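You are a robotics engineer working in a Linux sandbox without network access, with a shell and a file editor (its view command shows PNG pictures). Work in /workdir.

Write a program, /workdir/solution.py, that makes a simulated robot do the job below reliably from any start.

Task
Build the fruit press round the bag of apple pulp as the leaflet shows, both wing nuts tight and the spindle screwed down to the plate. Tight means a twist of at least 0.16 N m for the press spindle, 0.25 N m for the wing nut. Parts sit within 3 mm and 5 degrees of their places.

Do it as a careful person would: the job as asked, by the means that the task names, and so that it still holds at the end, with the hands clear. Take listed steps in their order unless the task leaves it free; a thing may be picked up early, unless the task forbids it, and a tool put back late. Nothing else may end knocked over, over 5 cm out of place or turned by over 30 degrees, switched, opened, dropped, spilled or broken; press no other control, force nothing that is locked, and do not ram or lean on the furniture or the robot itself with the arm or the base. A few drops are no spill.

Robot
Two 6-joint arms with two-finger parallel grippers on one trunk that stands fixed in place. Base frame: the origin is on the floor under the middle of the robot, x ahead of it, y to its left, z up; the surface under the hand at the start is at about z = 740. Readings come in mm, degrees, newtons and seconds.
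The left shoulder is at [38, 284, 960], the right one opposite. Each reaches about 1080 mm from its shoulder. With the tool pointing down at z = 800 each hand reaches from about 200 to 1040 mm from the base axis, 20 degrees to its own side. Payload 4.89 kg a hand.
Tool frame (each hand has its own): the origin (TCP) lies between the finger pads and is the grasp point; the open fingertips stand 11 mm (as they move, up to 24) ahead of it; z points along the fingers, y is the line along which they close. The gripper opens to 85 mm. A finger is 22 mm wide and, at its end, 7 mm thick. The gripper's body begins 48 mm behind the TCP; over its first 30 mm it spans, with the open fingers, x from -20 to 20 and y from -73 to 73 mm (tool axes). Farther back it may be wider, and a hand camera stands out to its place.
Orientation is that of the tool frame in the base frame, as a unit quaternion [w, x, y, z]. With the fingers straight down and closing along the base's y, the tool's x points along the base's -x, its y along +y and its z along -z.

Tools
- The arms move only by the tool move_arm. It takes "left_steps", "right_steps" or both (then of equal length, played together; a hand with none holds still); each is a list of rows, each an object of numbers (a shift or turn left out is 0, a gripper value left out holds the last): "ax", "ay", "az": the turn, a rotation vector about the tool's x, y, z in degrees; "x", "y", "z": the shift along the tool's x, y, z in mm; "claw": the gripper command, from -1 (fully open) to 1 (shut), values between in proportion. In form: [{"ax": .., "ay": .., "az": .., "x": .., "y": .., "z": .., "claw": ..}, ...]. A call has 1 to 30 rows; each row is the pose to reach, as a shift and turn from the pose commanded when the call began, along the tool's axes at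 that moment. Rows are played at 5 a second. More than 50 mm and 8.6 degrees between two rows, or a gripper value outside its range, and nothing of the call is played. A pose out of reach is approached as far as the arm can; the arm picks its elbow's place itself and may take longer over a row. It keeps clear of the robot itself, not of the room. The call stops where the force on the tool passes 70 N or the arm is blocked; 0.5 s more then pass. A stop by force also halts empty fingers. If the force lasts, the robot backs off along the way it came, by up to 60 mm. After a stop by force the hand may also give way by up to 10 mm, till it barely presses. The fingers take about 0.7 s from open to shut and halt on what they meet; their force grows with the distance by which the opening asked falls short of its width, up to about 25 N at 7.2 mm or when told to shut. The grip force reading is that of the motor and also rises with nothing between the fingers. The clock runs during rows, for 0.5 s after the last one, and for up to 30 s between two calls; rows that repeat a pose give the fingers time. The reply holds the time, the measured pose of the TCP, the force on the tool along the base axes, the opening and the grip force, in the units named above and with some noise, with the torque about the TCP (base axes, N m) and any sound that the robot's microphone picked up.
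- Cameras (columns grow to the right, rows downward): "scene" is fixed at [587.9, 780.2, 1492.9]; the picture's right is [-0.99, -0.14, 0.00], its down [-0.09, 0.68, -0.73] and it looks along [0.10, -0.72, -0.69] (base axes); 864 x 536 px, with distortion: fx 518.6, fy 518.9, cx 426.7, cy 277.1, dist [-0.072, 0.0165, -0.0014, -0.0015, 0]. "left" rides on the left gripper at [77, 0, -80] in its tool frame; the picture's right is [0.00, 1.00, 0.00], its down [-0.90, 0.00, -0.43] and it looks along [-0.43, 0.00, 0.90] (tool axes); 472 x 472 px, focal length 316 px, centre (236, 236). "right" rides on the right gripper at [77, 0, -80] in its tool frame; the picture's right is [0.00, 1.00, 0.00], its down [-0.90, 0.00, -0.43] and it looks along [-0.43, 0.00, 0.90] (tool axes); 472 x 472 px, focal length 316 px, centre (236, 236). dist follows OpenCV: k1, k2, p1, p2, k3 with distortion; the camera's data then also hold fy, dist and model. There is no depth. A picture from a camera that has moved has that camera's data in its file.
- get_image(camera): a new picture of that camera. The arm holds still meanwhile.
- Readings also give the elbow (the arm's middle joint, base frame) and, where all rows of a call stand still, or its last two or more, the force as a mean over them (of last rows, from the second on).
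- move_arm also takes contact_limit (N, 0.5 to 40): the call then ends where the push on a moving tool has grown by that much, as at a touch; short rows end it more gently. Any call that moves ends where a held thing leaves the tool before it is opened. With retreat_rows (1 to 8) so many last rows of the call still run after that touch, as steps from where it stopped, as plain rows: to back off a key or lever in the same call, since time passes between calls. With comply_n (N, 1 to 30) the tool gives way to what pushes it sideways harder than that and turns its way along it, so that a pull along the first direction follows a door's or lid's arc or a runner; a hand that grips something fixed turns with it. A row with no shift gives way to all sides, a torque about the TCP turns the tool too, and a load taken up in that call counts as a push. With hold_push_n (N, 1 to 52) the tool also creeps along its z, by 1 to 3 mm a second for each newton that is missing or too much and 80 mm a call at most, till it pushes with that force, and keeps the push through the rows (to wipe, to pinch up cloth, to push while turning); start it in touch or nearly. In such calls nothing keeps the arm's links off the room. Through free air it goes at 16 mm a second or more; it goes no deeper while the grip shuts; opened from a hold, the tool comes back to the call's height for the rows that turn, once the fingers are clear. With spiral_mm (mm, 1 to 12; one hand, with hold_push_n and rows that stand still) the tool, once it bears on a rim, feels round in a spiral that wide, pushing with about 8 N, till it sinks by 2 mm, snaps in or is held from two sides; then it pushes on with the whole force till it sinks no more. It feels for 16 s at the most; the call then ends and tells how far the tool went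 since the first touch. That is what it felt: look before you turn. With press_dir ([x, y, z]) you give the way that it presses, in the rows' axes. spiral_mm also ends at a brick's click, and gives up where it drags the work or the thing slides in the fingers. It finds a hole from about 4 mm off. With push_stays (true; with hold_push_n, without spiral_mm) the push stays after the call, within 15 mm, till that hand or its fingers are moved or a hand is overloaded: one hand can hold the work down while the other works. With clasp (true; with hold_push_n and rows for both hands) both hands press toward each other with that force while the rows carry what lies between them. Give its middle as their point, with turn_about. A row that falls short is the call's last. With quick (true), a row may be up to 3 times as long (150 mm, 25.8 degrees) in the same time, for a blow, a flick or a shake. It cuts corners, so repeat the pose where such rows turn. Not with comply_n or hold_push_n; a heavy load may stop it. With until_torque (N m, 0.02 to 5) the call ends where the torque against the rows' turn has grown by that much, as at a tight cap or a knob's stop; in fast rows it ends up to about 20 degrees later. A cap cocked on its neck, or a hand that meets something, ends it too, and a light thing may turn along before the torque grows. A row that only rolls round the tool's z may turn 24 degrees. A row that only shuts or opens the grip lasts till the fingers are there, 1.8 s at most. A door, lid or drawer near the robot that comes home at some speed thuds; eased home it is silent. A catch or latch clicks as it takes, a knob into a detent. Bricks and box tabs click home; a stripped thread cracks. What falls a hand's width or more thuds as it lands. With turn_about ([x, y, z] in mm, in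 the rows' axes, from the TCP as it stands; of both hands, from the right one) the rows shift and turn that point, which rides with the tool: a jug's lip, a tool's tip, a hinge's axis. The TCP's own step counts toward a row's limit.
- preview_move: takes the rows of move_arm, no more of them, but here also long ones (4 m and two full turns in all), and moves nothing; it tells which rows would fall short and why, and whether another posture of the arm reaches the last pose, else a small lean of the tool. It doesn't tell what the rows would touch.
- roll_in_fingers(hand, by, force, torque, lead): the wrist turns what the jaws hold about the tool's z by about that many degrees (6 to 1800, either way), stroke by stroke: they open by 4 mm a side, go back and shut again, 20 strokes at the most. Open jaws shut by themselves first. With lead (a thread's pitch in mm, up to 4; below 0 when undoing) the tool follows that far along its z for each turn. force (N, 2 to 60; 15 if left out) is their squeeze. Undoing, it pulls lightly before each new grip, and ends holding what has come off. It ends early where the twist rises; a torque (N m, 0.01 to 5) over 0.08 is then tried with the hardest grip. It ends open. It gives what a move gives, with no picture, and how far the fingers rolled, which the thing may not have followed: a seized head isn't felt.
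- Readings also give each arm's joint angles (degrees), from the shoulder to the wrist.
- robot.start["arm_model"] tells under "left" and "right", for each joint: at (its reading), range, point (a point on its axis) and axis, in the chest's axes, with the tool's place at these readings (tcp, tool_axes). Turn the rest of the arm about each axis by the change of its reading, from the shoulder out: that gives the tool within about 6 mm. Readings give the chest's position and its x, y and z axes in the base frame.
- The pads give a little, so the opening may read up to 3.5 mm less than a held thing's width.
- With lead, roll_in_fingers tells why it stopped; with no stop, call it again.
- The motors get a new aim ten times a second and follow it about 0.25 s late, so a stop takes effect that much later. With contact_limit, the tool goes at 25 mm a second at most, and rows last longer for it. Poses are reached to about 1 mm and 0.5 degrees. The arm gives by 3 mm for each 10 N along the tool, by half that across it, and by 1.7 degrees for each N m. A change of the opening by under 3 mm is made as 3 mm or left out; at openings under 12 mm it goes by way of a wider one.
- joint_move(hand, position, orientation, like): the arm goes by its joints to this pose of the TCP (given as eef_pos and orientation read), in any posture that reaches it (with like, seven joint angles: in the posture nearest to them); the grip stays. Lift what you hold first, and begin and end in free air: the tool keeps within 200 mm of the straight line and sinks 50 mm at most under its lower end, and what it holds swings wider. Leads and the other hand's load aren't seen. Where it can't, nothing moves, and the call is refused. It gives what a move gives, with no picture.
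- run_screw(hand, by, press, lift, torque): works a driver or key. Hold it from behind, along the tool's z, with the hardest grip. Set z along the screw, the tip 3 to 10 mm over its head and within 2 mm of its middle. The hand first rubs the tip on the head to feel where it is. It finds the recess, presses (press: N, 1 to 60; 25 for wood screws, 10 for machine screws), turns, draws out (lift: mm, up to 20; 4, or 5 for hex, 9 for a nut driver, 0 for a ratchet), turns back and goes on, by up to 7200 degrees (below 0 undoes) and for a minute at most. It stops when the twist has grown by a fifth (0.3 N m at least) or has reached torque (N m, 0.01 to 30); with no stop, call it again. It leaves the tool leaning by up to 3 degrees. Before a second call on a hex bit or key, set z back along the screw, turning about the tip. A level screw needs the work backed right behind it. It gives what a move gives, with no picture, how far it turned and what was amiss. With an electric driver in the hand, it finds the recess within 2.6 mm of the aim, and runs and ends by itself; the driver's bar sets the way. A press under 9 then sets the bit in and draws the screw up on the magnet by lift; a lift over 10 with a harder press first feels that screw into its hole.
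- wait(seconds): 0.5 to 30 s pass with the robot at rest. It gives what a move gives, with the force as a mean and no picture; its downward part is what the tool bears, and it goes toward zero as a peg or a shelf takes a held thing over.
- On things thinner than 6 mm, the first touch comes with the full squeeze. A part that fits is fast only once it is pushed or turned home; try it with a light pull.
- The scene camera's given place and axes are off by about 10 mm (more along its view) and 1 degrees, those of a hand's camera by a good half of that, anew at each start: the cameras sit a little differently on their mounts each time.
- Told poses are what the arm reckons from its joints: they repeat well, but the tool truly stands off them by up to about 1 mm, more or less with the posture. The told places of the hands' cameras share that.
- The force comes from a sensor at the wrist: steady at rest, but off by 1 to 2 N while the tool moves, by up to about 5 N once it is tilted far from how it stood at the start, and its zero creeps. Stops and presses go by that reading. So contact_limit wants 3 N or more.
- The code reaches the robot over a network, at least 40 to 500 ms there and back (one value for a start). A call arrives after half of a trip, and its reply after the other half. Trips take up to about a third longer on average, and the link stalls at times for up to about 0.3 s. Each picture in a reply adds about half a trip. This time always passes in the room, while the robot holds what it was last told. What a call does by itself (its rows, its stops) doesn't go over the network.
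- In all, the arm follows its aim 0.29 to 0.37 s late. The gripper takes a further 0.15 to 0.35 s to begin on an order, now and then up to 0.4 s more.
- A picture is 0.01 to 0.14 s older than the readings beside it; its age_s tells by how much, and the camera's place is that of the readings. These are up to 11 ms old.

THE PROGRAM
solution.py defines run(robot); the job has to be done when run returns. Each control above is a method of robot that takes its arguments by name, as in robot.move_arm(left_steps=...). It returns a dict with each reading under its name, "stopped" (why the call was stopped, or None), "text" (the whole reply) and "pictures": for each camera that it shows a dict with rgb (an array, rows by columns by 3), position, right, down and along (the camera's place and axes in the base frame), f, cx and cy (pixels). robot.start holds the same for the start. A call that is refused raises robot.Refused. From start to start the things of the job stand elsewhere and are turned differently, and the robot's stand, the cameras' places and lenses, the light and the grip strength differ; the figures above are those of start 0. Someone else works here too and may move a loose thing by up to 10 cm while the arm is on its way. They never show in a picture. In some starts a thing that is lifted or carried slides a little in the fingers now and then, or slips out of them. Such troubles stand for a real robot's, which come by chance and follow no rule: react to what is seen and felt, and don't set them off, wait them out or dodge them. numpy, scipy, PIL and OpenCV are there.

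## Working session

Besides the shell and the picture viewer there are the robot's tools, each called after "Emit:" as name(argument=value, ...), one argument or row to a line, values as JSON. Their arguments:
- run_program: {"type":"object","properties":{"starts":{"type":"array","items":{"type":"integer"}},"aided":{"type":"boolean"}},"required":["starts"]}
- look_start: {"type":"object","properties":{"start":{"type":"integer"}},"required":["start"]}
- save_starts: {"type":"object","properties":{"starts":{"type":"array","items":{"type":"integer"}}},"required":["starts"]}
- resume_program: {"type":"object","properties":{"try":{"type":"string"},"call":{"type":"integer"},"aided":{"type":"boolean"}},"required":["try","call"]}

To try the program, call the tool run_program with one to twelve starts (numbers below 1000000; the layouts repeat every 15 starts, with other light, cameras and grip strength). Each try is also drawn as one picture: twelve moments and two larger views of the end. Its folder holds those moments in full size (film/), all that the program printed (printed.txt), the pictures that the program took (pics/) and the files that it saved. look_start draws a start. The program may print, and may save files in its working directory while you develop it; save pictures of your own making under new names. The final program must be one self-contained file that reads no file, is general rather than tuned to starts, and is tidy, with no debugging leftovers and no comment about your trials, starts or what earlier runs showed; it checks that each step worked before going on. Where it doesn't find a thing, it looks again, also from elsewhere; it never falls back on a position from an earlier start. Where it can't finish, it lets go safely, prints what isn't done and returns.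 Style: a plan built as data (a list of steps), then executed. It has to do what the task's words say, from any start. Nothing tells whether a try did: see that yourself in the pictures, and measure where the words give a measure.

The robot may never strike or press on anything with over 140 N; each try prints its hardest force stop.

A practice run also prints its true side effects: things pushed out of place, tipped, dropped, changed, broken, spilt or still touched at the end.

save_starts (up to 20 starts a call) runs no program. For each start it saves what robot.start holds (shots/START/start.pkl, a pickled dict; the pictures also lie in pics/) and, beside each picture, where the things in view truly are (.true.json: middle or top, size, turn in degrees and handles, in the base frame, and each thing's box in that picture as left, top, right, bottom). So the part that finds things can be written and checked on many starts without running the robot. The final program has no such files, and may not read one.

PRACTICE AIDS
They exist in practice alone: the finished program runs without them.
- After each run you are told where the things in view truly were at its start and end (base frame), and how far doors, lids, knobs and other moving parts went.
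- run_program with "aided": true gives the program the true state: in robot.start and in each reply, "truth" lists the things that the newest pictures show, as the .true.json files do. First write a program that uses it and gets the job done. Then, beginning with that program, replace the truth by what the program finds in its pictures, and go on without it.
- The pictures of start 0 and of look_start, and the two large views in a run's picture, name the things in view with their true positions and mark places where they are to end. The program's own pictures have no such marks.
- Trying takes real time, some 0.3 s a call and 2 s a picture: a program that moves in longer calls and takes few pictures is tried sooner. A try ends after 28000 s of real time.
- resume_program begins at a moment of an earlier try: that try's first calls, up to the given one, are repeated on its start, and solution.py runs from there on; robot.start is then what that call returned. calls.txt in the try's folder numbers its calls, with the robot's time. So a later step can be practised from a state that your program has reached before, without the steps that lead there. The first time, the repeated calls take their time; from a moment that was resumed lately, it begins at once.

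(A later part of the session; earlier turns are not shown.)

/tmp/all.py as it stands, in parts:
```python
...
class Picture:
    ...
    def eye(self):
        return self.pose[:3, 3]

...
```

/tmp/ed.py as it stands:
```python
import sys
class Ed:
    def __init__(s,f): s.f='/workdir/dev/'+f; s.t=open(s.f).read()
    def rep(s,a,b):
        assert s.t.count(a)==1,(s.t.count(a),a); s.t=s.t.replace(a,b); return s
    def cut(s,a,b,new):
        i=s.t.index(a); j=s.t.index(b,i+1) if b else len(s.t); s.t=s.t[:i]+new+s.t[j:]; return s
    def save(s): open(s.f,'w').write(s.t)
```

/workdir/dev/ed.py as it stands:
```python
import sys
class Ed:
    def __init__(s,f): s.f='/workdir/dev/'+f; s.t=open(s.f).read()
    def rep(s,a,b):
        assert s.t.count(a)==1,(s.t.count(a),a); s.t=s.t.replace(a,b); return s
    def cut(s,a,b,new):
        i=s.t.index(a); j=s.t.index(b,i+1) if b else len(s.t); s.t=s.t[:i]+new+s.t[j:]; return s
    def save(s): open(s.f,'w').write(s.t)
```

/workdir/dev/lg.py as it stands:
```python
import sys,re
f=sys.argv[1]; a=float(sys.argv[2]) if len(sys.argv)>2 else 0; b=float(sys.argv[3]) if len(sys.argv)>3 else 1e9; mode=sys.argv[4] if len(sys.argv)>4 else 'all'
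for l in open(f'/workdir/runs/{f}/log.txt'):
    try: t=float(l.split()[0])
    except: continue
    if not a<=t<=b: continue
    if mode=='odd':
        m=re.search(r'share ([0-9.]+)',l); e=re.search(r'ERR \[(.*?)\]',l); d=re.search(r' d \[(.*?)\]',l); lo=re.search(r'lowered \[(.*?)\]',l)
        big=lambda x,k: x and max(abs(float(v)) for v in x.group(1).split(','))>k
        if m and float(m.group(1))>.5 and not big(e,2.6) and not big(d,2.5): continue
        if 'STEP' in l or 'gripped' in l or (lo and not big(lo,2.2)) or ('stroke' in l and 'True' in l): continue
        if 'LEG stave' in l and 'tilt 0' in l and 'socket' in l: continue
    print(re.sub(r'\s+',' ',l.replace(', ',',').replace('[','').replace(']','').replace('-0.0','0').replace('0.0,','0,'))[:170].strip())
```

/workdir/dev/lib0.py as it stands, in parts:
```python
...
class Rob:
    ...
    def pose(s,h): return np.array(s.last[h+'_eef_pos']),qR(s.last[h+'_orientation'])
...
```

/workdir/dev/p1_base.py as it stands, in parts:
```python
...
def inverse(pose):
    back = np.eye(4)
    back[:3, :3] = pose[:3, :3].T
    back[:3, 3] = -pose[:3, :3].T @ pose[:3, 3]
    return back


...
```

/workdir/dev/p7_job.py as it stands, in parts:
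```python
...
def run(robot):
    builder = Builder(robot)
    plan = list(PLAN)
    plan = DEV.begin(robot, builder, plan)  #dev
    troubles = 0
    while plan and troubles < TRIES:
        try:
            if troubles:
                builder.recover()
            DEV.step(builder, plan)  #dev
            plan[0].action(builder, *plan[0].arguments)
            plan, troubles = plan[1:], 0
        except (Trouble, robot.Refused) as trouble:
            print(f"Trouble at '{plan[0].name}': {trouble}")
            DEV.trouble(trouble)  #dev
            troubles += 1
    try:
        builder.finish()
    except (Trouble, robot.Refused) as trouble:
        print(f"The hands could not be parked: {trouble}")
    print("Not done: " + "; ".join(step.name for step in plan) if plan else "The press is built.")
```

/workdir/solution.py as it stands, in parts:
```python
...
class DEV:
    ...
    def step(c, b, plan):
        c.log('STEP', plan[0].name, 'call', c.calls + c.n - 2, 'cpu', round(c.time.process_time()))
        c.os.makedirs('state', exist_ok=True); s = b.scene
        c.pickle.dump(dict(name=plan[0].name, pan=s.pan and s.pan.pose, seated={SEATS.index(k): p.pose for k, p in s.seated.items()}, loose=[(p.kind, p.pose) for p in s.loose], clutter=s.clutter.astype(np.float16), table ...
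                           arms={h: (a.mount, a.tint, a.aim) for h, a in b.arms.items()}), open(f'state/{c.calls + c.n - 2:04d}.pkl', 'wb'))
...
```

```bash
cd /workdir; cat dev/p4_see.py; cat dev/p3_parts.py
```

```text
# ---------------------------------------------------------------- finding the parts

@dataclass(eq=False)
class Part:
    kind: str
    pose: np.ndarray


def marks_of(kind, eye):
    """The edges of a part that a camera at the eye can expect to see, in the part's frame."""
    edges = pan_edges(eye) if kind == "pan" else Edges()
    for solid in SHAPES[kind][-4:] if kind == "pan" else SHAPES[kind]:
        solid.outline(eye, edges)
    if kind == "beam":
        for side in (-1, 1):
            edges.ring([side * POST, 0, 15], 4.75, 10, ANY)
    return edges


def model_of(group, others=(), frame=None):
    """The edges of parts that move as one, less those that they or the others hide.

    They are given in `frame`, or else in the frame of the first part.
    """
    frame = group[0].pose if frame is None else frame
    near = [other for other in others if other not in group and norm(other.pose[:3, 3] - frame[:3, 3]) < 260]
    places = {part: inverse(frame) @ part.pose for part in [*group, *near]}

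    def model(eye):
        edges = Edges()
        for part in group:
            place = places[part]
            marks = marks_of(part.kind, carry(inverse(place), eye))
            shown = np.arange(len(marks.points))
            for other, other_place in places.items():
                slack = -0.5 if other not in group else 1.5 if other.kind == "pan" else 0.4
                points, lens = carry(inverse(other_place) @ place, marks.points), carry(inverse(other_place), eye)
                for solid in SHAPES[other.kind]:
                    shown = shown[~solid.hides(lens, points[shown], slack)]
            edges.add(carry(place, marks.points[shown]), marks.along[shown] @ place[:3, :3].T, marks.out[shown] @ place[:3, :3].T, marks.kind[shown])
        return edges
    return model


def mask_gripper(picture, mount, opening):
    """Mark the pixels that the fingers cover."""
    onboard = Picture(picture.rgb, mount, picture.focal, picture.centre)
    for solid in finger_solids(round(opening)):
        cv2.fillConvexPoly(picture.clear, cv2.convexHull(onboard.project(solid.corners).clip(-3000, 3000).astype(np.int32)), 0)
    picture.clear[-32:] = 0


def table_tint(pictures):
    """The table's red and blue against its green in one camera, as logarithms."""
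    pixels = np.log(np.vstack([picture.rgb[:300:4, ::4].reshape(-1, 3) for picture in pictures]) + 4)
    tints = pixels[:, [0, 2]] - pixels[:, 1:2]
    return np.median(tints[(tints < -0.08).all(1)], 0)


def colour_maps(picture):
    """For each colour, where the picture shows it."""
    pixels = np.log(cv2.GaussianBlur(picture.rgb, (0, 0), 0.6) + 4)
    red, blue = np.moveaxis(pixels[..., [0, 2]] - pixels[..., 1:2] - picture.tint, 2, 0)
    green = (red < 0.12) & (abs(blue) < 0.12)
    light = pixels.mean(2) - np.median(pixels[..., 1][green] if green.sum() > 500 else pixels[..., 1])
    return {"green": green, "white": (red > 0.1) & (red < 0.34) & (blue > 0.08) & (light > -0.25),
            "wood": (red > 0.18) & (red < 0.56) & (blue < 0.04) & (blue > -0.4) & (light > -0.6) & ((blue < -0.1) | (light > -0.3)),
            "orange": (red > 0.6) | ((red > 0.45) & (blue > -0.06) & (light > -0.3)),
            "brown": (red > 0.28) & (red < 0.65) & (blue > -0.1) & (light < -0.3)}


CELL, CORNER, CELLS = 1.5, np.array([540.0, -750.0]), (440, 1120)
FLAT = turn(X * 90) @ shift(z=-46)


@dataclass
class Look:
    """How a kind of part may lie, and the colours of level cuts through it there."""
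    kind: str
    rest: np.ndarray
    period: float
    cuts: tuple
    freedom: tuple = LEVEL


LOOKS = [Look("pan", np.eye(4), 360, ((48, "orange"),)),
         Look("hoop", np.eye(4), 0, ((15.5, "white"),), LEVEL_ROUND),
         Look("plate", np.eye(4), 0, ((12.5, "wood"), (42.5, "white")), LEVEL_ROUND),
         Look("bag", shift(z=3), 180, ((60, "wood"),), (5, 5, 3, 0, 0, 10)),
         Look("beam", np.eye(4), 180, ((14.5, "orange"),)),
         Look("spindle", shift(z=6), 180, ((94, "brown"), (102.5, "white"))),
         Look("stave", np.eye(4), 180, ((91.5, "wood"), (75, "wood"), (2, "wood")), (5, 5, 5, 0, 0, 10)),
         Look("stave", shift(z=5) @ FLAT, 180, ((9.5, "wood"),), (5, 5, 5, 5, 10, 20)),
         Look("nut", np.eye(4), 180, ((11.5, "white"), (19.5, "white")))]
COUNTS = {"stave": 8, "nut": 2}


class Survey:
    """What a set of pictures from above says about level cuts through the work table."""

    def __init__(self, pictures):
        self.pictures = pictures
        self.colours = [colour_maps(picture) for picture in pictures]
        pixels = np.stack(np.meshgrid(*[np.arange(n) + 0.5 for n in pictures[0].grey.shape[::-1]]), -1)
        self.weights = [np.float32(np.clip((-picture.rays(pixels)[..., 2] - 0.55) / 0.25, 0, 1) * picture.clear) for picture in pictures]
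        self.green = self.cut(0, "green")
        _, labels, stats, _ = cv2.connectedComponentsWithStats(cv2.erode(np.uint8(self.green > 0.6), np.ones((3, 3))))
        self.table = np.zeros(CELLS, np.uint8)
        cv2.fillConvexPoly(self.table, cv2.convexHull(cv2.findNonZero(np.uint8(labels == 1 + stats[1:, 4].argmax()))), 1)

    def cut(self, height, colour):
        """For each cell at this height over the table, the share of the pictures that show the colour there."""
        total = np.zeros((*CELLS, 2), np.float32)
        for picture, colours, weight in zip(self.pictures, self.colours, self.weights):
            frame = np.stack([Y * CELL, X * CELL, np.r_[CORNER, TABLE + height] - picture.eye], 1)
            lens = np.array([[picture.focal, 0, picture.centre[0] - 0.5], [0, picture.focal, picture.centre[1] - 0.5], Z])
            total += cv2.warpPerspective(np.dstack([colours[colour] * weight, weight]), lens @ picture.pose[:3, :3].T @ frame,
                                         CELLS[::-1], flags=cv2.INTER_LINEAR | cv2.WARP_INVERSE_MAP)
        return total[..., 0] / np.maximum(total[..., 1], 0.6)

    def guesses(self, look, count):
        """Poses at which the cuts agree best with the look, each with its score."""
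        solids = SHAPES[look.kind]
        radius = max(norm(carry(look.rest, solid.corners)[:, :2]).max() for solid in solids)
        span = np.arange(-int(radius / CELL) - 7, int(radius / CELL) + 8) * CELL
        best, best_yaw = np.zeros((2, *CELLS), np.float32)
        stencils = []
        for height, colour in look.cuts:
            cells = carry(inverse(look.rest), np.stack(np.meshgrid(span, span, [height], indexing="ij"), -1)[:, :, 0])
            inside = np.float32(np.any([solid.holds(cells, 0.3) for solid in solids], 0))
            around = cv2.dilate(inside, disc(5)) - cv2.dilate(inside, disc(1))
            stencils.append((self.cut(height, colour), inside / inside.sum() - around / around.sum()))
        for yaw in np.arange(0, look.period or 1, min(15, 260 / radius)):
            spin = cv2.getRotationMatrix2D((len(span) // 2,) * 2, yaw, 1)
            score = np.mean([cv2.filter2D(cut, -1, cv2.warpAffine(stencil, spin, stencil.shape)) for cut, stencil in stencils], 0)
            best_yaw[score > best] = yaw
            best = np.maximum(best, score)
        best *= self.table
        rows, columns = np.nonzero((best == cv2.dilate(best, disc(6))) & (best > 0.15))
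        peaks = sorted(zip(best[rows, columns], rows, columns), reverse=True)[:count]
        return [(score, stand(*(CORNER + CELL * np.array([i, j])), TABLE, best_yaw[i, j]) @ look.rest) for score, i, j in peaks]

    def views_of(self, pose, count=6):
        """The pictures that show a place from nearest."""
        place = pose[:3, 3]
        showing = [picture for picture in self.pictures if picture.shows(picture.project(place))]
        return sorted(showing, key=lambda picture: norm(picture.eye - place))[:count]

    def find(self, kind, count, known):
        """Up to `count` parts of this kind that are not among the known ones."""
        found = []
        for look in (look for look in LOOKS if look.kind == kind):
            for score, guess in self.guesses(look, 2 * COUNTS.get(kind, 1) + 3):
                part = Part(kind, guess)
                if score > 0.2 and not any(overlap(part, other) > 0.5 for other in known):
                    views = self.views_of(guess)
                    part.pose, _ = fit_edges(views, model_of([part], known), guess, look.freedom, (6, 4, 3))
                    part.pose, share = fit_edges(views, model_of([part], known), part.pose, look.freedom, (3, 2, 1.5))
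                    if share > 0.4 and score * share > 0.16:
                        found.append((share + 0.5 * score, part))
        parts = []
        for _, part in sorted(found, key=lambda entry: -entry[0]):
            if len(parts) < count and not any(overlap(part, other) > 0.15 for other in parts + known):
                parts.append(part)
        return parts

    def find_press(self, press):
        """The pose of a partly built press: near where it was, or else where the pan shows now."""
        before, options = press[0].pose, []
        model = model_of(press)
        for guess in [before] + [guess for _, guess in self.guesses(LOOKS[0], 2)]:
            guess = stand(*guess[:2, 3], TABLE, yaw_of(before) + wrap(yaw_of(guess) - yaw_of(before), 180))
            options.append(fit_edges(self.views_of(guess), model, guess, LEVEL, (8, 6, 4, 3, 2, 1.5)))
            if options[-1][1] > 0.45:
                break
        return max(options, key=lambda option: option[1])[0]

    def find_near(self, seat, known):
        """A part that lies in this place, or a little over or beside it; or None."""
        views, best, best_share = self.views_of(seat.pose), None, 0.4
        model = model_of([seat], known)
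        for offset in [(0, 0, z) for z in (0, 8, 16, 24)] + [(*heading(angle)[:2] * 7, z) for angle in range(0, 360, 60) for z in (0, 20)]:
            pose, share = fit_edges(views, model, seat.pose @ shift(*offset), (5, 5, 5, 4, 4, 8), (6, 4, 3, 2, 1.5))
            if share > best_share + 0.05:
                best, best_share = Part(seat.kind, pose), share
            if best_share > 0.7:
                break
        return best

    def clutter(self, parts):
        """Heights over the table of what is neither bare table nor one of the parts."""
        unknown = np.uint8(self.green < 0.15) & self.table
        for part in parts:
            if part.kind != "spindle" or lean_of(part.pose) > 20:
                unknown[cv2.dilate(np.uint8(height_map([part]) > 0), disc(8 if part.kind == "pan" else 3)) > 0] = 0
        unknown = np.uint8(ndimage.binary_fill_holes(cv2.morphologyEx(unknown, cv2.MORPH_OPEN, disc(3))))
        count, labels, stats, _ = cv2.connectedComponentsWithStats(unknown)
        white, depth = self.cut(15, "white"), cv2.distanceTransform(unknown, cv2.DIST_L2, 3) * CELL
        heights = np.zeros(CELLS, np.float32)
        for label in range(1, count):
            cells, area = labels == label, stats[label, 4] * CELL ** 2
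            if area > 30000 or stats[label, 1] + stats[label, 3] > CELLS[0] - 10:
                heights[cells] = np.minimum(25 + 1.5 * depth[cells], 300)
            else:
                heights[cells] = 23 if area > 14000 or white[cells].mean() > 0.4 else 41
        return heights


def disc(radius):
    return cv2.getStructuringElement(cv2.MORPH_ELLIPSE, (2 * radius + 1,) * 2)


@functools.lru_cache(maxsize=None)
def skin_of(kind, step):
    return np.vstack([solid.skin(step) for solid in SHAPES[kind]])


def overlap(part, other):
    """The share of a part's surface that lies inside another part."""
    if norm(part.pose[:3, 3] - other.pose[:3, 3]) > 250:
        return 0.0
    points = carry(inverse(other.pose) @ part.pose, skin_of(part.kind, 6))
    return float(np.any([solid.holds(points, 1.0) for solid in SHAPES[other.kind]], 0).mean())


def cells_of(points):
    """Row and column of the map cells under these points."""
    index = np.round((points[..., :2] - CORNER) / CELL).astype(int)
    return index[..., 0].clip(0, CELLS[0] - 1), index[..., 1].clip(0, CELLS[1] - 1)


def cell_distances(pose):
    x, y = (CORNER[k] + CELL * np.arange(CELLS[k]) - pose[k, 3] for k in (0, 1))
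    return np.hypot(x[:, None], y)


def height_map(parts):
    """The height of the parts over each cell of the table."""
    heights = np.zeros(CELLS, np.float32)
    for part in parts:
        points = carry(part.pose, skin_of(part.kind, 2))
        np.maximum.at(heights, cells_of(points), points[:, 2] - TABLE)
    return cv2.morphologyEx(heights, cv2.MORPH_CLOSE, np.ones((2, 2)))


# ---------------------------------------------------------------- shapes of the parts

class Solid:
    """A convex body given by its corners, with an optional bore along the z axis."""

    def __init__(self, corners, bore=0.0, step=3.0):
        self.corners, self.bore = np.asarray(corners, float), bore
        hull = ConvexHull(self.corners)
        self.planes = np.unique(hull.equations.round(5), axis=0)
        self.triangles = self.corners[hull.simplices]
        points, along, faces = [], [], []
        for face, (triangle, neighbours) in enumerate(zip(hull.simplices, hull.neighbors)):
            for k, other in enumerate(neighbours):
                a, b = self.corners[np.delete(triangle, k)]
                if other > face and hull.equations[face, :3] @ hull.equations[other, :3] < 0.9999:
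                    count = max(1, round(norm(b - a) / step))
                    points += [a + (b - a) * (i + 0.5) / count for i in range(count)]
                    along += [unit(b - a)] * count
                    faces += [hull.equations[[face, other], :3]] * count
        self.points, self.along, self.faces = np.array(points), np.array(along), np.array(faces)

    def outline(self, eye, edges):
        """Add the rim of the body and its sharp edges as seen from the eye."""
        facing = (self.faces * (eye - self.points)[:, None]).sum(2) > 0
        sharp = self.faces.prod(1).sum(1) < 0.5
        edges.add(self.points, self.along, self.faces.sum(1), ANY, (facing.sum(1) == 1) | (facing.all(1) & sharp))
        if self.bore:
            edges.ring([0, 0, self.corners[:, 2].max()], self.bore, int(8 + self.bore), ANY)

    def hides(self, eye, points, slack=0.4):
        """Which of the points lie in or behind the body."""
        start = points @ self.planes[:, :3].T + self.planes[:, 3] + slack
        rate = (eye - points) @ self.planes[:, :3].T
        crossing = -start / np.where(abs(rate) < 1e-9, 1e-9, rate)
        enter, leave = np.where(rate < 0, crossing, 0).max(1).clip(0), np.where(rate >= 0, crossing, 1).min(1).clip(None, 1)
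        hidden = enter < leave
        if self.bore:
            radii = [norm((points + (eye - points) * part[:, None])[:, :2]) for part in (enter, leave)]
            hidden &= np.maximum(*radii) > self.bore + slack
        return hidden

    def holds(self, points, slack=0.0):
        inside = (points @ self.planes[:, :3].T + self.planes[:, 3]).max(-1) <= slack
        return inside & (norm(points[..., :2]) >= self.bore - slack)

    def skin(self, step):
        """Points all over the surface, about a step apart."""
        points = []
        for a, b, c in self.triangles:
            count = int(max(norm(b - a), norm(c - a), norm(c - b)) / step * 1.5) + 1
            i, j = np.triu_indices(count + 1)
            points.append(a + np.outer(i, b - a) / count + np.outer(j - i, c - a) / count)
        points = np.vstack(points)
        points = points[norm(points[:, :2]) >= self.bore]
        return points[np.unique(np.round(points / step * 1.4), axis=0, return_index=True)[1]]


def box(xs, ys, zs):
    return Solid(list(itertools.product(xs, ys, zs)))


def lathe(profile, pose=np.eye(4), oval=1.0, bore=0.0):
    """A body of revolution from (radius, height) pairs."""
    sides = 48 if profile[0][0] > 12 else 24
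    rings = [heading(np.arange(sides) * 360 / sides) * [radius, radius * oval, 0] + height * Z for radius, height in profile]
    return Solid(carry(pose, np.vstack(rings)), bore)


def wing(side):
    return Solid([(side * x, y, z) for x, z in ((7, 2), (10.8, 5), (18.5, 12.2), (19.2, 16), (18.5, 20), (16, 19.7), (7, 11.5)) for y in (-1.9, 1.9)], step=2)


POST, STUD_TOP = 100.5, 189.0
SHAPES = {
    "pan": [lathe([(PAN_RADIUS - 4, 44), (PAN_RADIUS, 61.5)], bore=PAN_RADIUS - 4), lathe([(PAN_RADIUS - 4, 44), (PAN_RADIUS - 4, PAN_FLOOR)]),
            box((-114, -82), (-13, 13), (40, 50)), box((82, 114), (-13, 13), (40, 50)), box((-12, 12), (-106, -80), (44, 58))]
    + [lathe([(7, 50), (7, 165)], shift(side * POST)) for side in (-1, 1)]
    + [lathe([(4, 165), (4, STUD_TOP)], shift(side * POST)) for side in (-1, 1)],
    "bag": [lathe([(31, 0), (36, 7), (37, 16), (37, 46), (35, 57), (28, 66)], oval=0.77)],
    "stave": [box((-15, 15), (-5, 5), (0, 92))],
    "hoop": [lathe([(64.5, 0), (61.5, 16)], bore=45.5)],
    "plate": [lathe([(41, 0), (41, 13)]), lathe([(15, 13), (15, 41.5), (13.5, 43)])],
    "beam": [box((-115, 115), (-12, 12), (0, 15)), lathe([(18, 0), (18, 22)], bore=6.25)],
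    "nut": [lathe([(8.8, 0), (7.65, 11.8)], bore=4.1), wing(-1), wing(1)],
    "spindle": [lathe([(6, 0), (6, 74)]), lathe([(6, 73), (10, 78), (10, 96), (9, 97)]), lathe([(6, -44), (6, 44)], shift(z=88) @ turn(Y * 90))],
}


def finger_tip(opening):
    """How far the fingertips stand ahead of the TCP."""
    return float(np.interp(opening, [0, 30, 60, 85], [24, 23.6, 18.8, 11]))


@functools.lru_cache(maxsize=None)
def finger_solids(opening):
    tip, face = finger_tip(opening), opening / 2
    solids = []
    for side in (-1, 1):
        layers = [[(8, face, face + 7, tip), (11, face, face + 10, tip - 5), (11, face, face + 14, tip - 12), (11, face, face + 16, tip - 38)],
                  [(14, face + 6, face + 22, tip - 37), (20, face + 3, face + 33, tip - 46), (20, 8, 56 + 0.22 * opening, -58), (20, 8, 56 + 0.22 * opening, -90)]]
        for layer in layers:
            solids.append(Solid([(sign * x, side * y, z) for x, *ys, z in layer for y in ys for sign in (-1, 1)], step=99))
    return solids


HAND_SOLIDS = [box((-20, 20), (-40, 40), (-100, -48)), lathe([(42, -230), (42, -88)]),
               box((68, 102), (-17, 17), (-117, -79)), box((30, 90), (-12, 12), (-135, -100)), box((-55, -30), (-20, 20), (-119, -82))]
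```

```bash
cd /workdir
cd dev; python - <<'E'
from ed import Ed
Ed('p1_base.py').rep('''    back = np.eye(4)
    back[:3, :3] = pose[:3, :3].T
    back[:3, 3] = -pose[:3, :3].T @ pose[:3, 3]
    return back
''','''    return np.linalg.inv(pose)
''').save()
E
cd ..; for s in 17 20 24 25 26; do echo == $s; grep -h -B3 -A1 "TROUBLE.*left the fingers" runs/023_start$s/log.txt | cut -c1-190 | sed 's/  */ /g'; done
```

```text
== 17
 558 gripped 9.9 of 10 at [0.2, 0.0, 0.2] F [1.0, 0.6, -0.1]
 562 TEXT heard: thud
 562 TEXT stopped in row 9 (left hand): the held thing left the tool; the commanded pose is now the measured one
 562 TROUBLE the stave has left the fingers | send < play < move < travel < insert < carry_out < fit
 638 SURVEY missing ['stave'] cpu 102.34 pan(778,168,801) hoo(994,511,747) pla(944,-83,752) bea(763,-336,748) spi(1047,-154,813) sta(885,457,745) nut(682,-65,749) nut(649,-143,749)
--
 872 #156 part stave share 0.95 d [-0.4, -0.2, -0.7] a [-0.0, -0.0, 0.1] ERR [1.4, 0.5, -1.5] y-0 tilt 89.6/90
 878 gripped 30.0 of 30 at [-0.1, -0.5, -0.5] F [0.4, 0.0, 0.9]
 886 TEXT stopped in row 28 (left hand): the held thing left the tool; the commanded pose is now the measured one
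 886 TROUBLE the stave has left the fingers | send < play < move < travel < set_down < carry_out < fit
 961 SURVEY missing ['stave'] cpu 170.54 pan(778,168,801) hoo(994,511,747) pla(944,-83,752) bea(763,-336,748) spi(1047,-154,813) sta(1021,308,744) nut(649,-143,749) nut(681,-65,749)
== 20
 280 gripped 10.0 of 10 at [-0.1, 0.0, 0.1] F [0.2, 0.5, 0.1]
 286 TEXT heard: thud
 286 TEXT stopped in row 20 (left hand): the held thing left the tool; the commanded pose is now the measured one
 286 TROUBLE the stave has left the fingers | send < play < move < travel < insert < carry_out < fit
 365 SURVEY missing [] cpu 71.61 pan(783,59,801) hoo(947,253,747) pla(963,-177,752) bea(679,-299,748) spi(993,-284,813) sta(853,225,786) sta(801,339,786) sta(862,365,786) sta(907,352,786) 
--
 743 gripped 10.0 of 10 at [0.0, 0.1, 0.3] F [0.1, 0.9, 0.7]
 749 TEXT heard: thud
 749 TEXT stopped in row 20 (left hand): the held thing left the tool; the commanded pose is now the measured one
 749 TROUBLE the stave has left the fingers | send < play < move < travel < insert < carry_out < fit
 750 TROUBLE there is no free way for the arm | route < travel < pictures_from_above < survey < recover
== 24
 440 gripped 10.0 of 10 at [0.4, 0.6, 0.5] F [-0.2, -0.3, 0.4]
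 445 TEXT heard: thud
 445 TEXT stopped in row 14 (left hand): the held thing left the tool; the commanded pose is now the measured one
 445 TROUBLE the stave has left the fingers | send < play < move < travel < insert < carry_out < fit
 517 SURVEY missing [] cpu 94.94 pan(814,265,801) hoo(924,439,747) pla(915,20,752) bea(750,-250,748) spi(950,-102,813) sta(744,633,744) sta(670,330,745) sta(653,733,786) sta(691,727,787) n
== 25
 112 #25 part stave share 0.88 d [-0.0, -0.4, 0.0] a [-0.1, 0.1, -1.4] ERR [-1.3, 0.4, -0.8] y0 tilt 0.1/0
 118 gripped 10.1 of 10 at [-0.1, 0.1, -0.2] F [-0.5, 0.3, 1.0]
 121 TEXT stopped in row 6 (left hand): the held thing left the tool; the commanded pose is now the measured one
 121 TROUBLE the stave has left the fingers | send < play < move < travel < set_down < carry_out < bring_pan
 203 SURVEY missing [] cpu 63.04 pan(910,162,801) hoo(939,540,747) pla(715,62,752) bag(909,-72,778) bea(787,-172,748) spi(871,-267,813) sta(892,445,743) sta(799,591,786) sta(735,215,786) s
== 26
 129 #25 part bag share 0.83 d [0.5, -0.1, 0.5] a [0.0, -0.1, 1.2] ERR [0.8, 0.4, 1.1] y1 tilt 0.1/0
 136 gripped 57.2 of 57 at [0.6, 0.0, 0.2] F [-0.5, -0.2, -0.5]
 140 TEXT stopped in row 6 (right hand): the held thing left the tool; the commanded pose is now the measured one
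 140 TROUBLE the bag has left the fingers | send < play < move < travel < insert < carry_out < fit
 231 SURVEY missing [] cpu 57.82 pan(791,130,801) hoo(1064,403,747) pla(975,-91,752) bag(798,-121,777) bea(670,-200,748) spi(1030,-225,813) sta(648,125,786) sta(913,327,785) sta(859,292,78
--
 470 #70 part stave share 0.87 d [-0.1, -0.5, -0.3] a [0.0, 0.0, 0.2] ERR [-1.2, -0.4, -0.5] y-0 tilt 0.1/0
 476 gripped 10.1 of 10 at [0.3, 0.5, -0.4] F [1.2, -0.8, 0.8]
 479 TEXT stopped in row 6 (left hand): the held thing left the tool; the commanded pose is now the measured one
 479 TROUBLE the stave has left the fingers | send < play < move < travel < insert < carry_out < fit
 481 TEXT heard: thud
```

```bash
cd /workdir; python dev/lg.py 023_start25 60 480 odd | head -50; echo; python dev/lg.py 023_start26 470 1000 odd | head -30; cat dev/ed.py; python -c "import mujoco" ; python -c "import pybullet"
```

```text
79 mount left 1.0
79 SURVEY missing cpu 29.13 pan(910,162,801) hoo(939,540,747) pla(715,62,752) bag(909,-71,778) bea(787,-172,748) spi(871,-267,813) sta(892,445,744) sta(799,591,786) sta(
79 LEG stave left tilt 0 w 10 734.8,214.9,739.1 -> 825.0,25.0,740.0
121 TEXT stopped in row 6 (left hand): the held thing left the tool; the commanded pose is now the measured one
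121 TROUBLE the stave has left the fingers | send < play < move < travel < set_down < carry_out < bring_pan
203 SURVEY missing cpu 63.04 pan(910,162,801) hoo(939,540,747) pla(715,62,752) bag(909,-72,778) bea(787,-172,748) spi(871,-267,813) sta(892,445,743) sta(799,591,786) sta
203 LEG stave left tilt 0 w 10 734.6,214.8,739.1 -> 810,10,740.0
263 PULL left 907.1,160.8,740.0 109.1 -> 817.1,190.8,740.0 109.1
283 pulled 12.8,-4.8,1.0 0.27 15.6
287 #53 press pan share 0.52 d 2.9,2.5,0.6 a 0,0,-0.1 ERR -0.5,0,0.6 y-0 tilt 0.0/0
287 LEG bag right tilt 12 w 57 908.7,-71.5,745.8 -> 720,-140,740.0
319 lowered 0.6,-0.3,4.7 True F -0.3,-0.6,-2.0
320 lowered 0.5,-0.4,4.7 True F -0.3,-0.5,-2.2
323 LEG bag left tilt 12 w 57 720.4,-140.3,740.0 -> the bag in the pan
366 accept? -0.4,1.1 0.2 0.0 0.26
404 accept? -0.8,-0.2 -0.4 0.48 0.07
437 accept? -0.6,-0.4 0.3 0.18 0.04
472 #71 hand stave share 0.48 d -0.2,0,0 a 0,0,-0.3 ERR -0.8,0,1.2 y1 tilt 0.2/0

479 TEXT stopped in row 6 (left hand): the held thing left the tool; the commanded pose is now the measured one
479 TROUBLE the stave has left the fingers | send < play < move < travel < insert < carry_out < fit
481 TEXT heard: thud
570 SURVEY missing 'stave' cpu 86.91 pan(791,130,801) hoo(1064,403,747) pla(975,-91,752) bea(670,-200,748) spi(1030,-225,813) sta(777,621,786) sta(835,543,786) sta(669,6
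676 SURVEY missing 'stave' cpu 113.69 pan(791,129,801) hoo(1064,403,747) pla(975,-91,752) bea(670,-200,748) spi(1030,-225,813) sta(835,544,786) sta(777,621,786) sta(669,
792 SURVEY missing 'stave' cpu 142.28 pan(791,129,801) hoo(1064,403,747) pla(975,-91,752) bea(670,-200,748) spi(1030,-225,813) sta(835,543,786) sta(777,621,786) sta(669,
863 accept? -1.4,-0.6 -0.4 0.21 0.11
902 accept? 1.1,-1.7 -0.2 2.53 0.0
947 accept? -0.1,0.3 -0.4 1.9 0.09
947 TROUBLE no stave is to be had | next_leg < fit
import sys
class Ed:
    def __init__(s,f): s.f='/workdir/dev/'+f; s.t=open(s.f).read()
    def rep(s,a,b):
        assert s.t.count(a)==1,(s.t.count(a),a); s.t=s.t.replace(a,b); return s
    def cut(s,a,b,new):
        i=s.t.index(a); j=s.t.index(b,i+1) if b else len(s.t); s.t=s.t[:i]+new+s.t[j:]; return s
    def save(s): open(s.f,'w').write(s.t)Traceback (most recent call last):
  File "<string>", line 1, in <module>
    import pybullet
ModuleNotFoundError: No module named 'pybullet'
```

View /workdir/runs/023_start17/film.png

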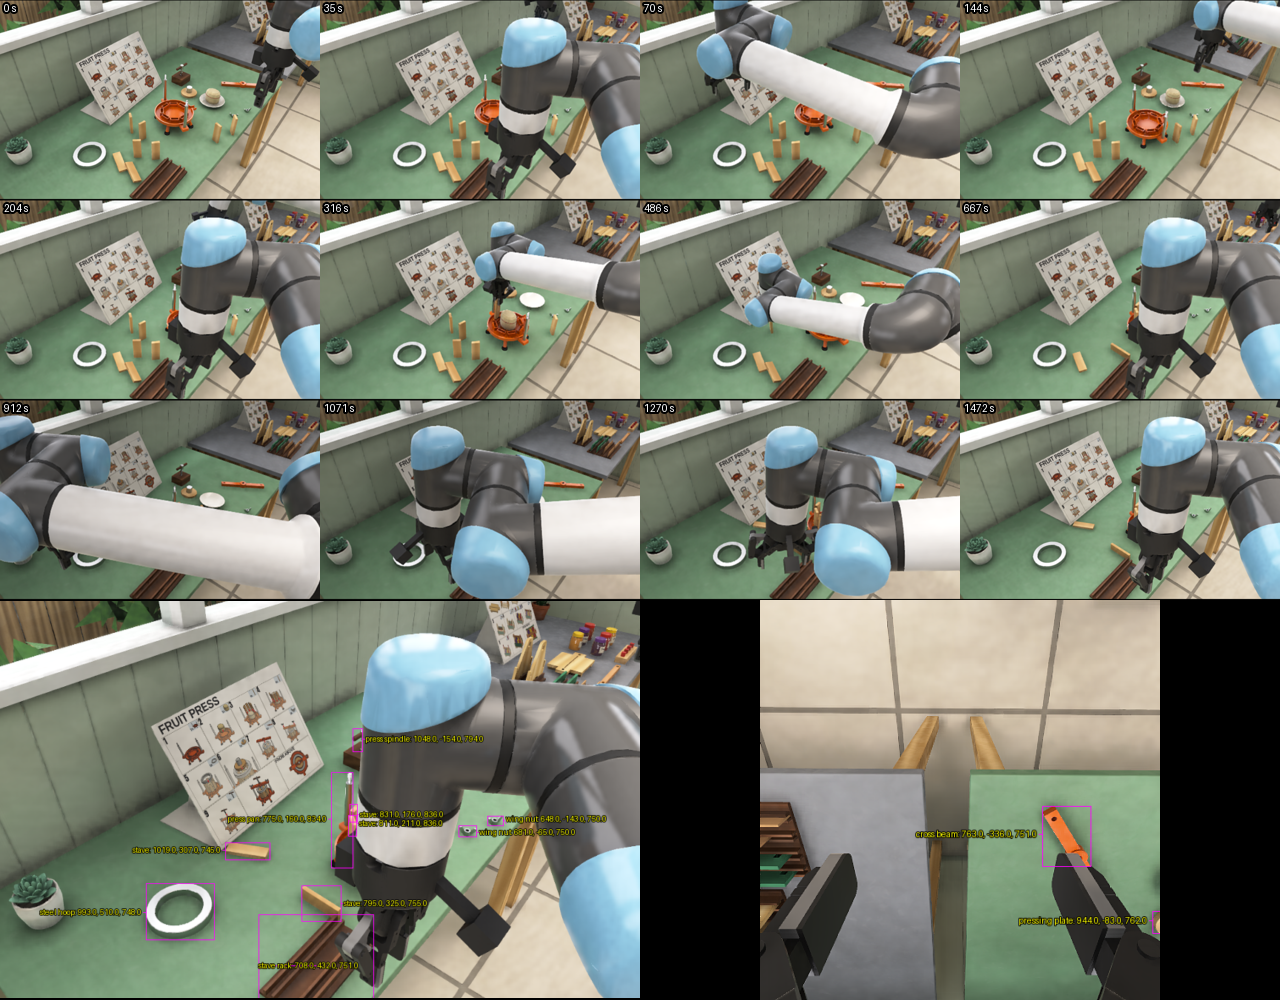

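```bash
cd /workdir/dev; python -c "import mujoco; print(mujoco.__version__)"; cat build.py; python - <<'E'
from ed import Ed
Ed('p7_job.py').rep('''    print("Not done: " + "; ".join(step.name for step in plan) if plan else "The press is built.")
''','''    print("Not done: " + "; ".join(step.name for step in plan) if plan else "The press is built.")
    print("Not done from: " + plan[0].name if plan else "The press is built.")  #dev:replace
''').save()
E
cd ..; python dev/build.py; tail -5 solution.py | head -2; grep -n "Not done" solution.py
```

```text
3.10.0
import glob,sys,re,json
dev=len(sys.argv)<2 or sys.argv[1]!='final'
src=''.join(open(f).read() for f in sorted(glob.glob('/workdir/dev/p[0-9]_*.py')))
out=[]
for l in src.split('\n'):
    if l.endswith('#dev:replace'):
        if dev: out[-1]=l
    elif dev or not l.endswith('#dev'): out.append(l)
src='\n'.join(out)
if dev: src+=open('/workdir/dev/devhook.py').read()
open('/workdir/solution.py','w').write(src); compile(src,'s','exec'); print('built',len(src.split('\n')),'lines','dev' if dev else 'FINAL')
built 1850 lines dev
            for h, a in b.arms.items(): a.mount, a.tint, a.aim = d['arms'][h]
            plan = plan[[p.name for p in plan].index(d['name']):]
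1786:    print("Not done from: " + plan[0].name if plan else "The press is built.")  #dev:replace
```

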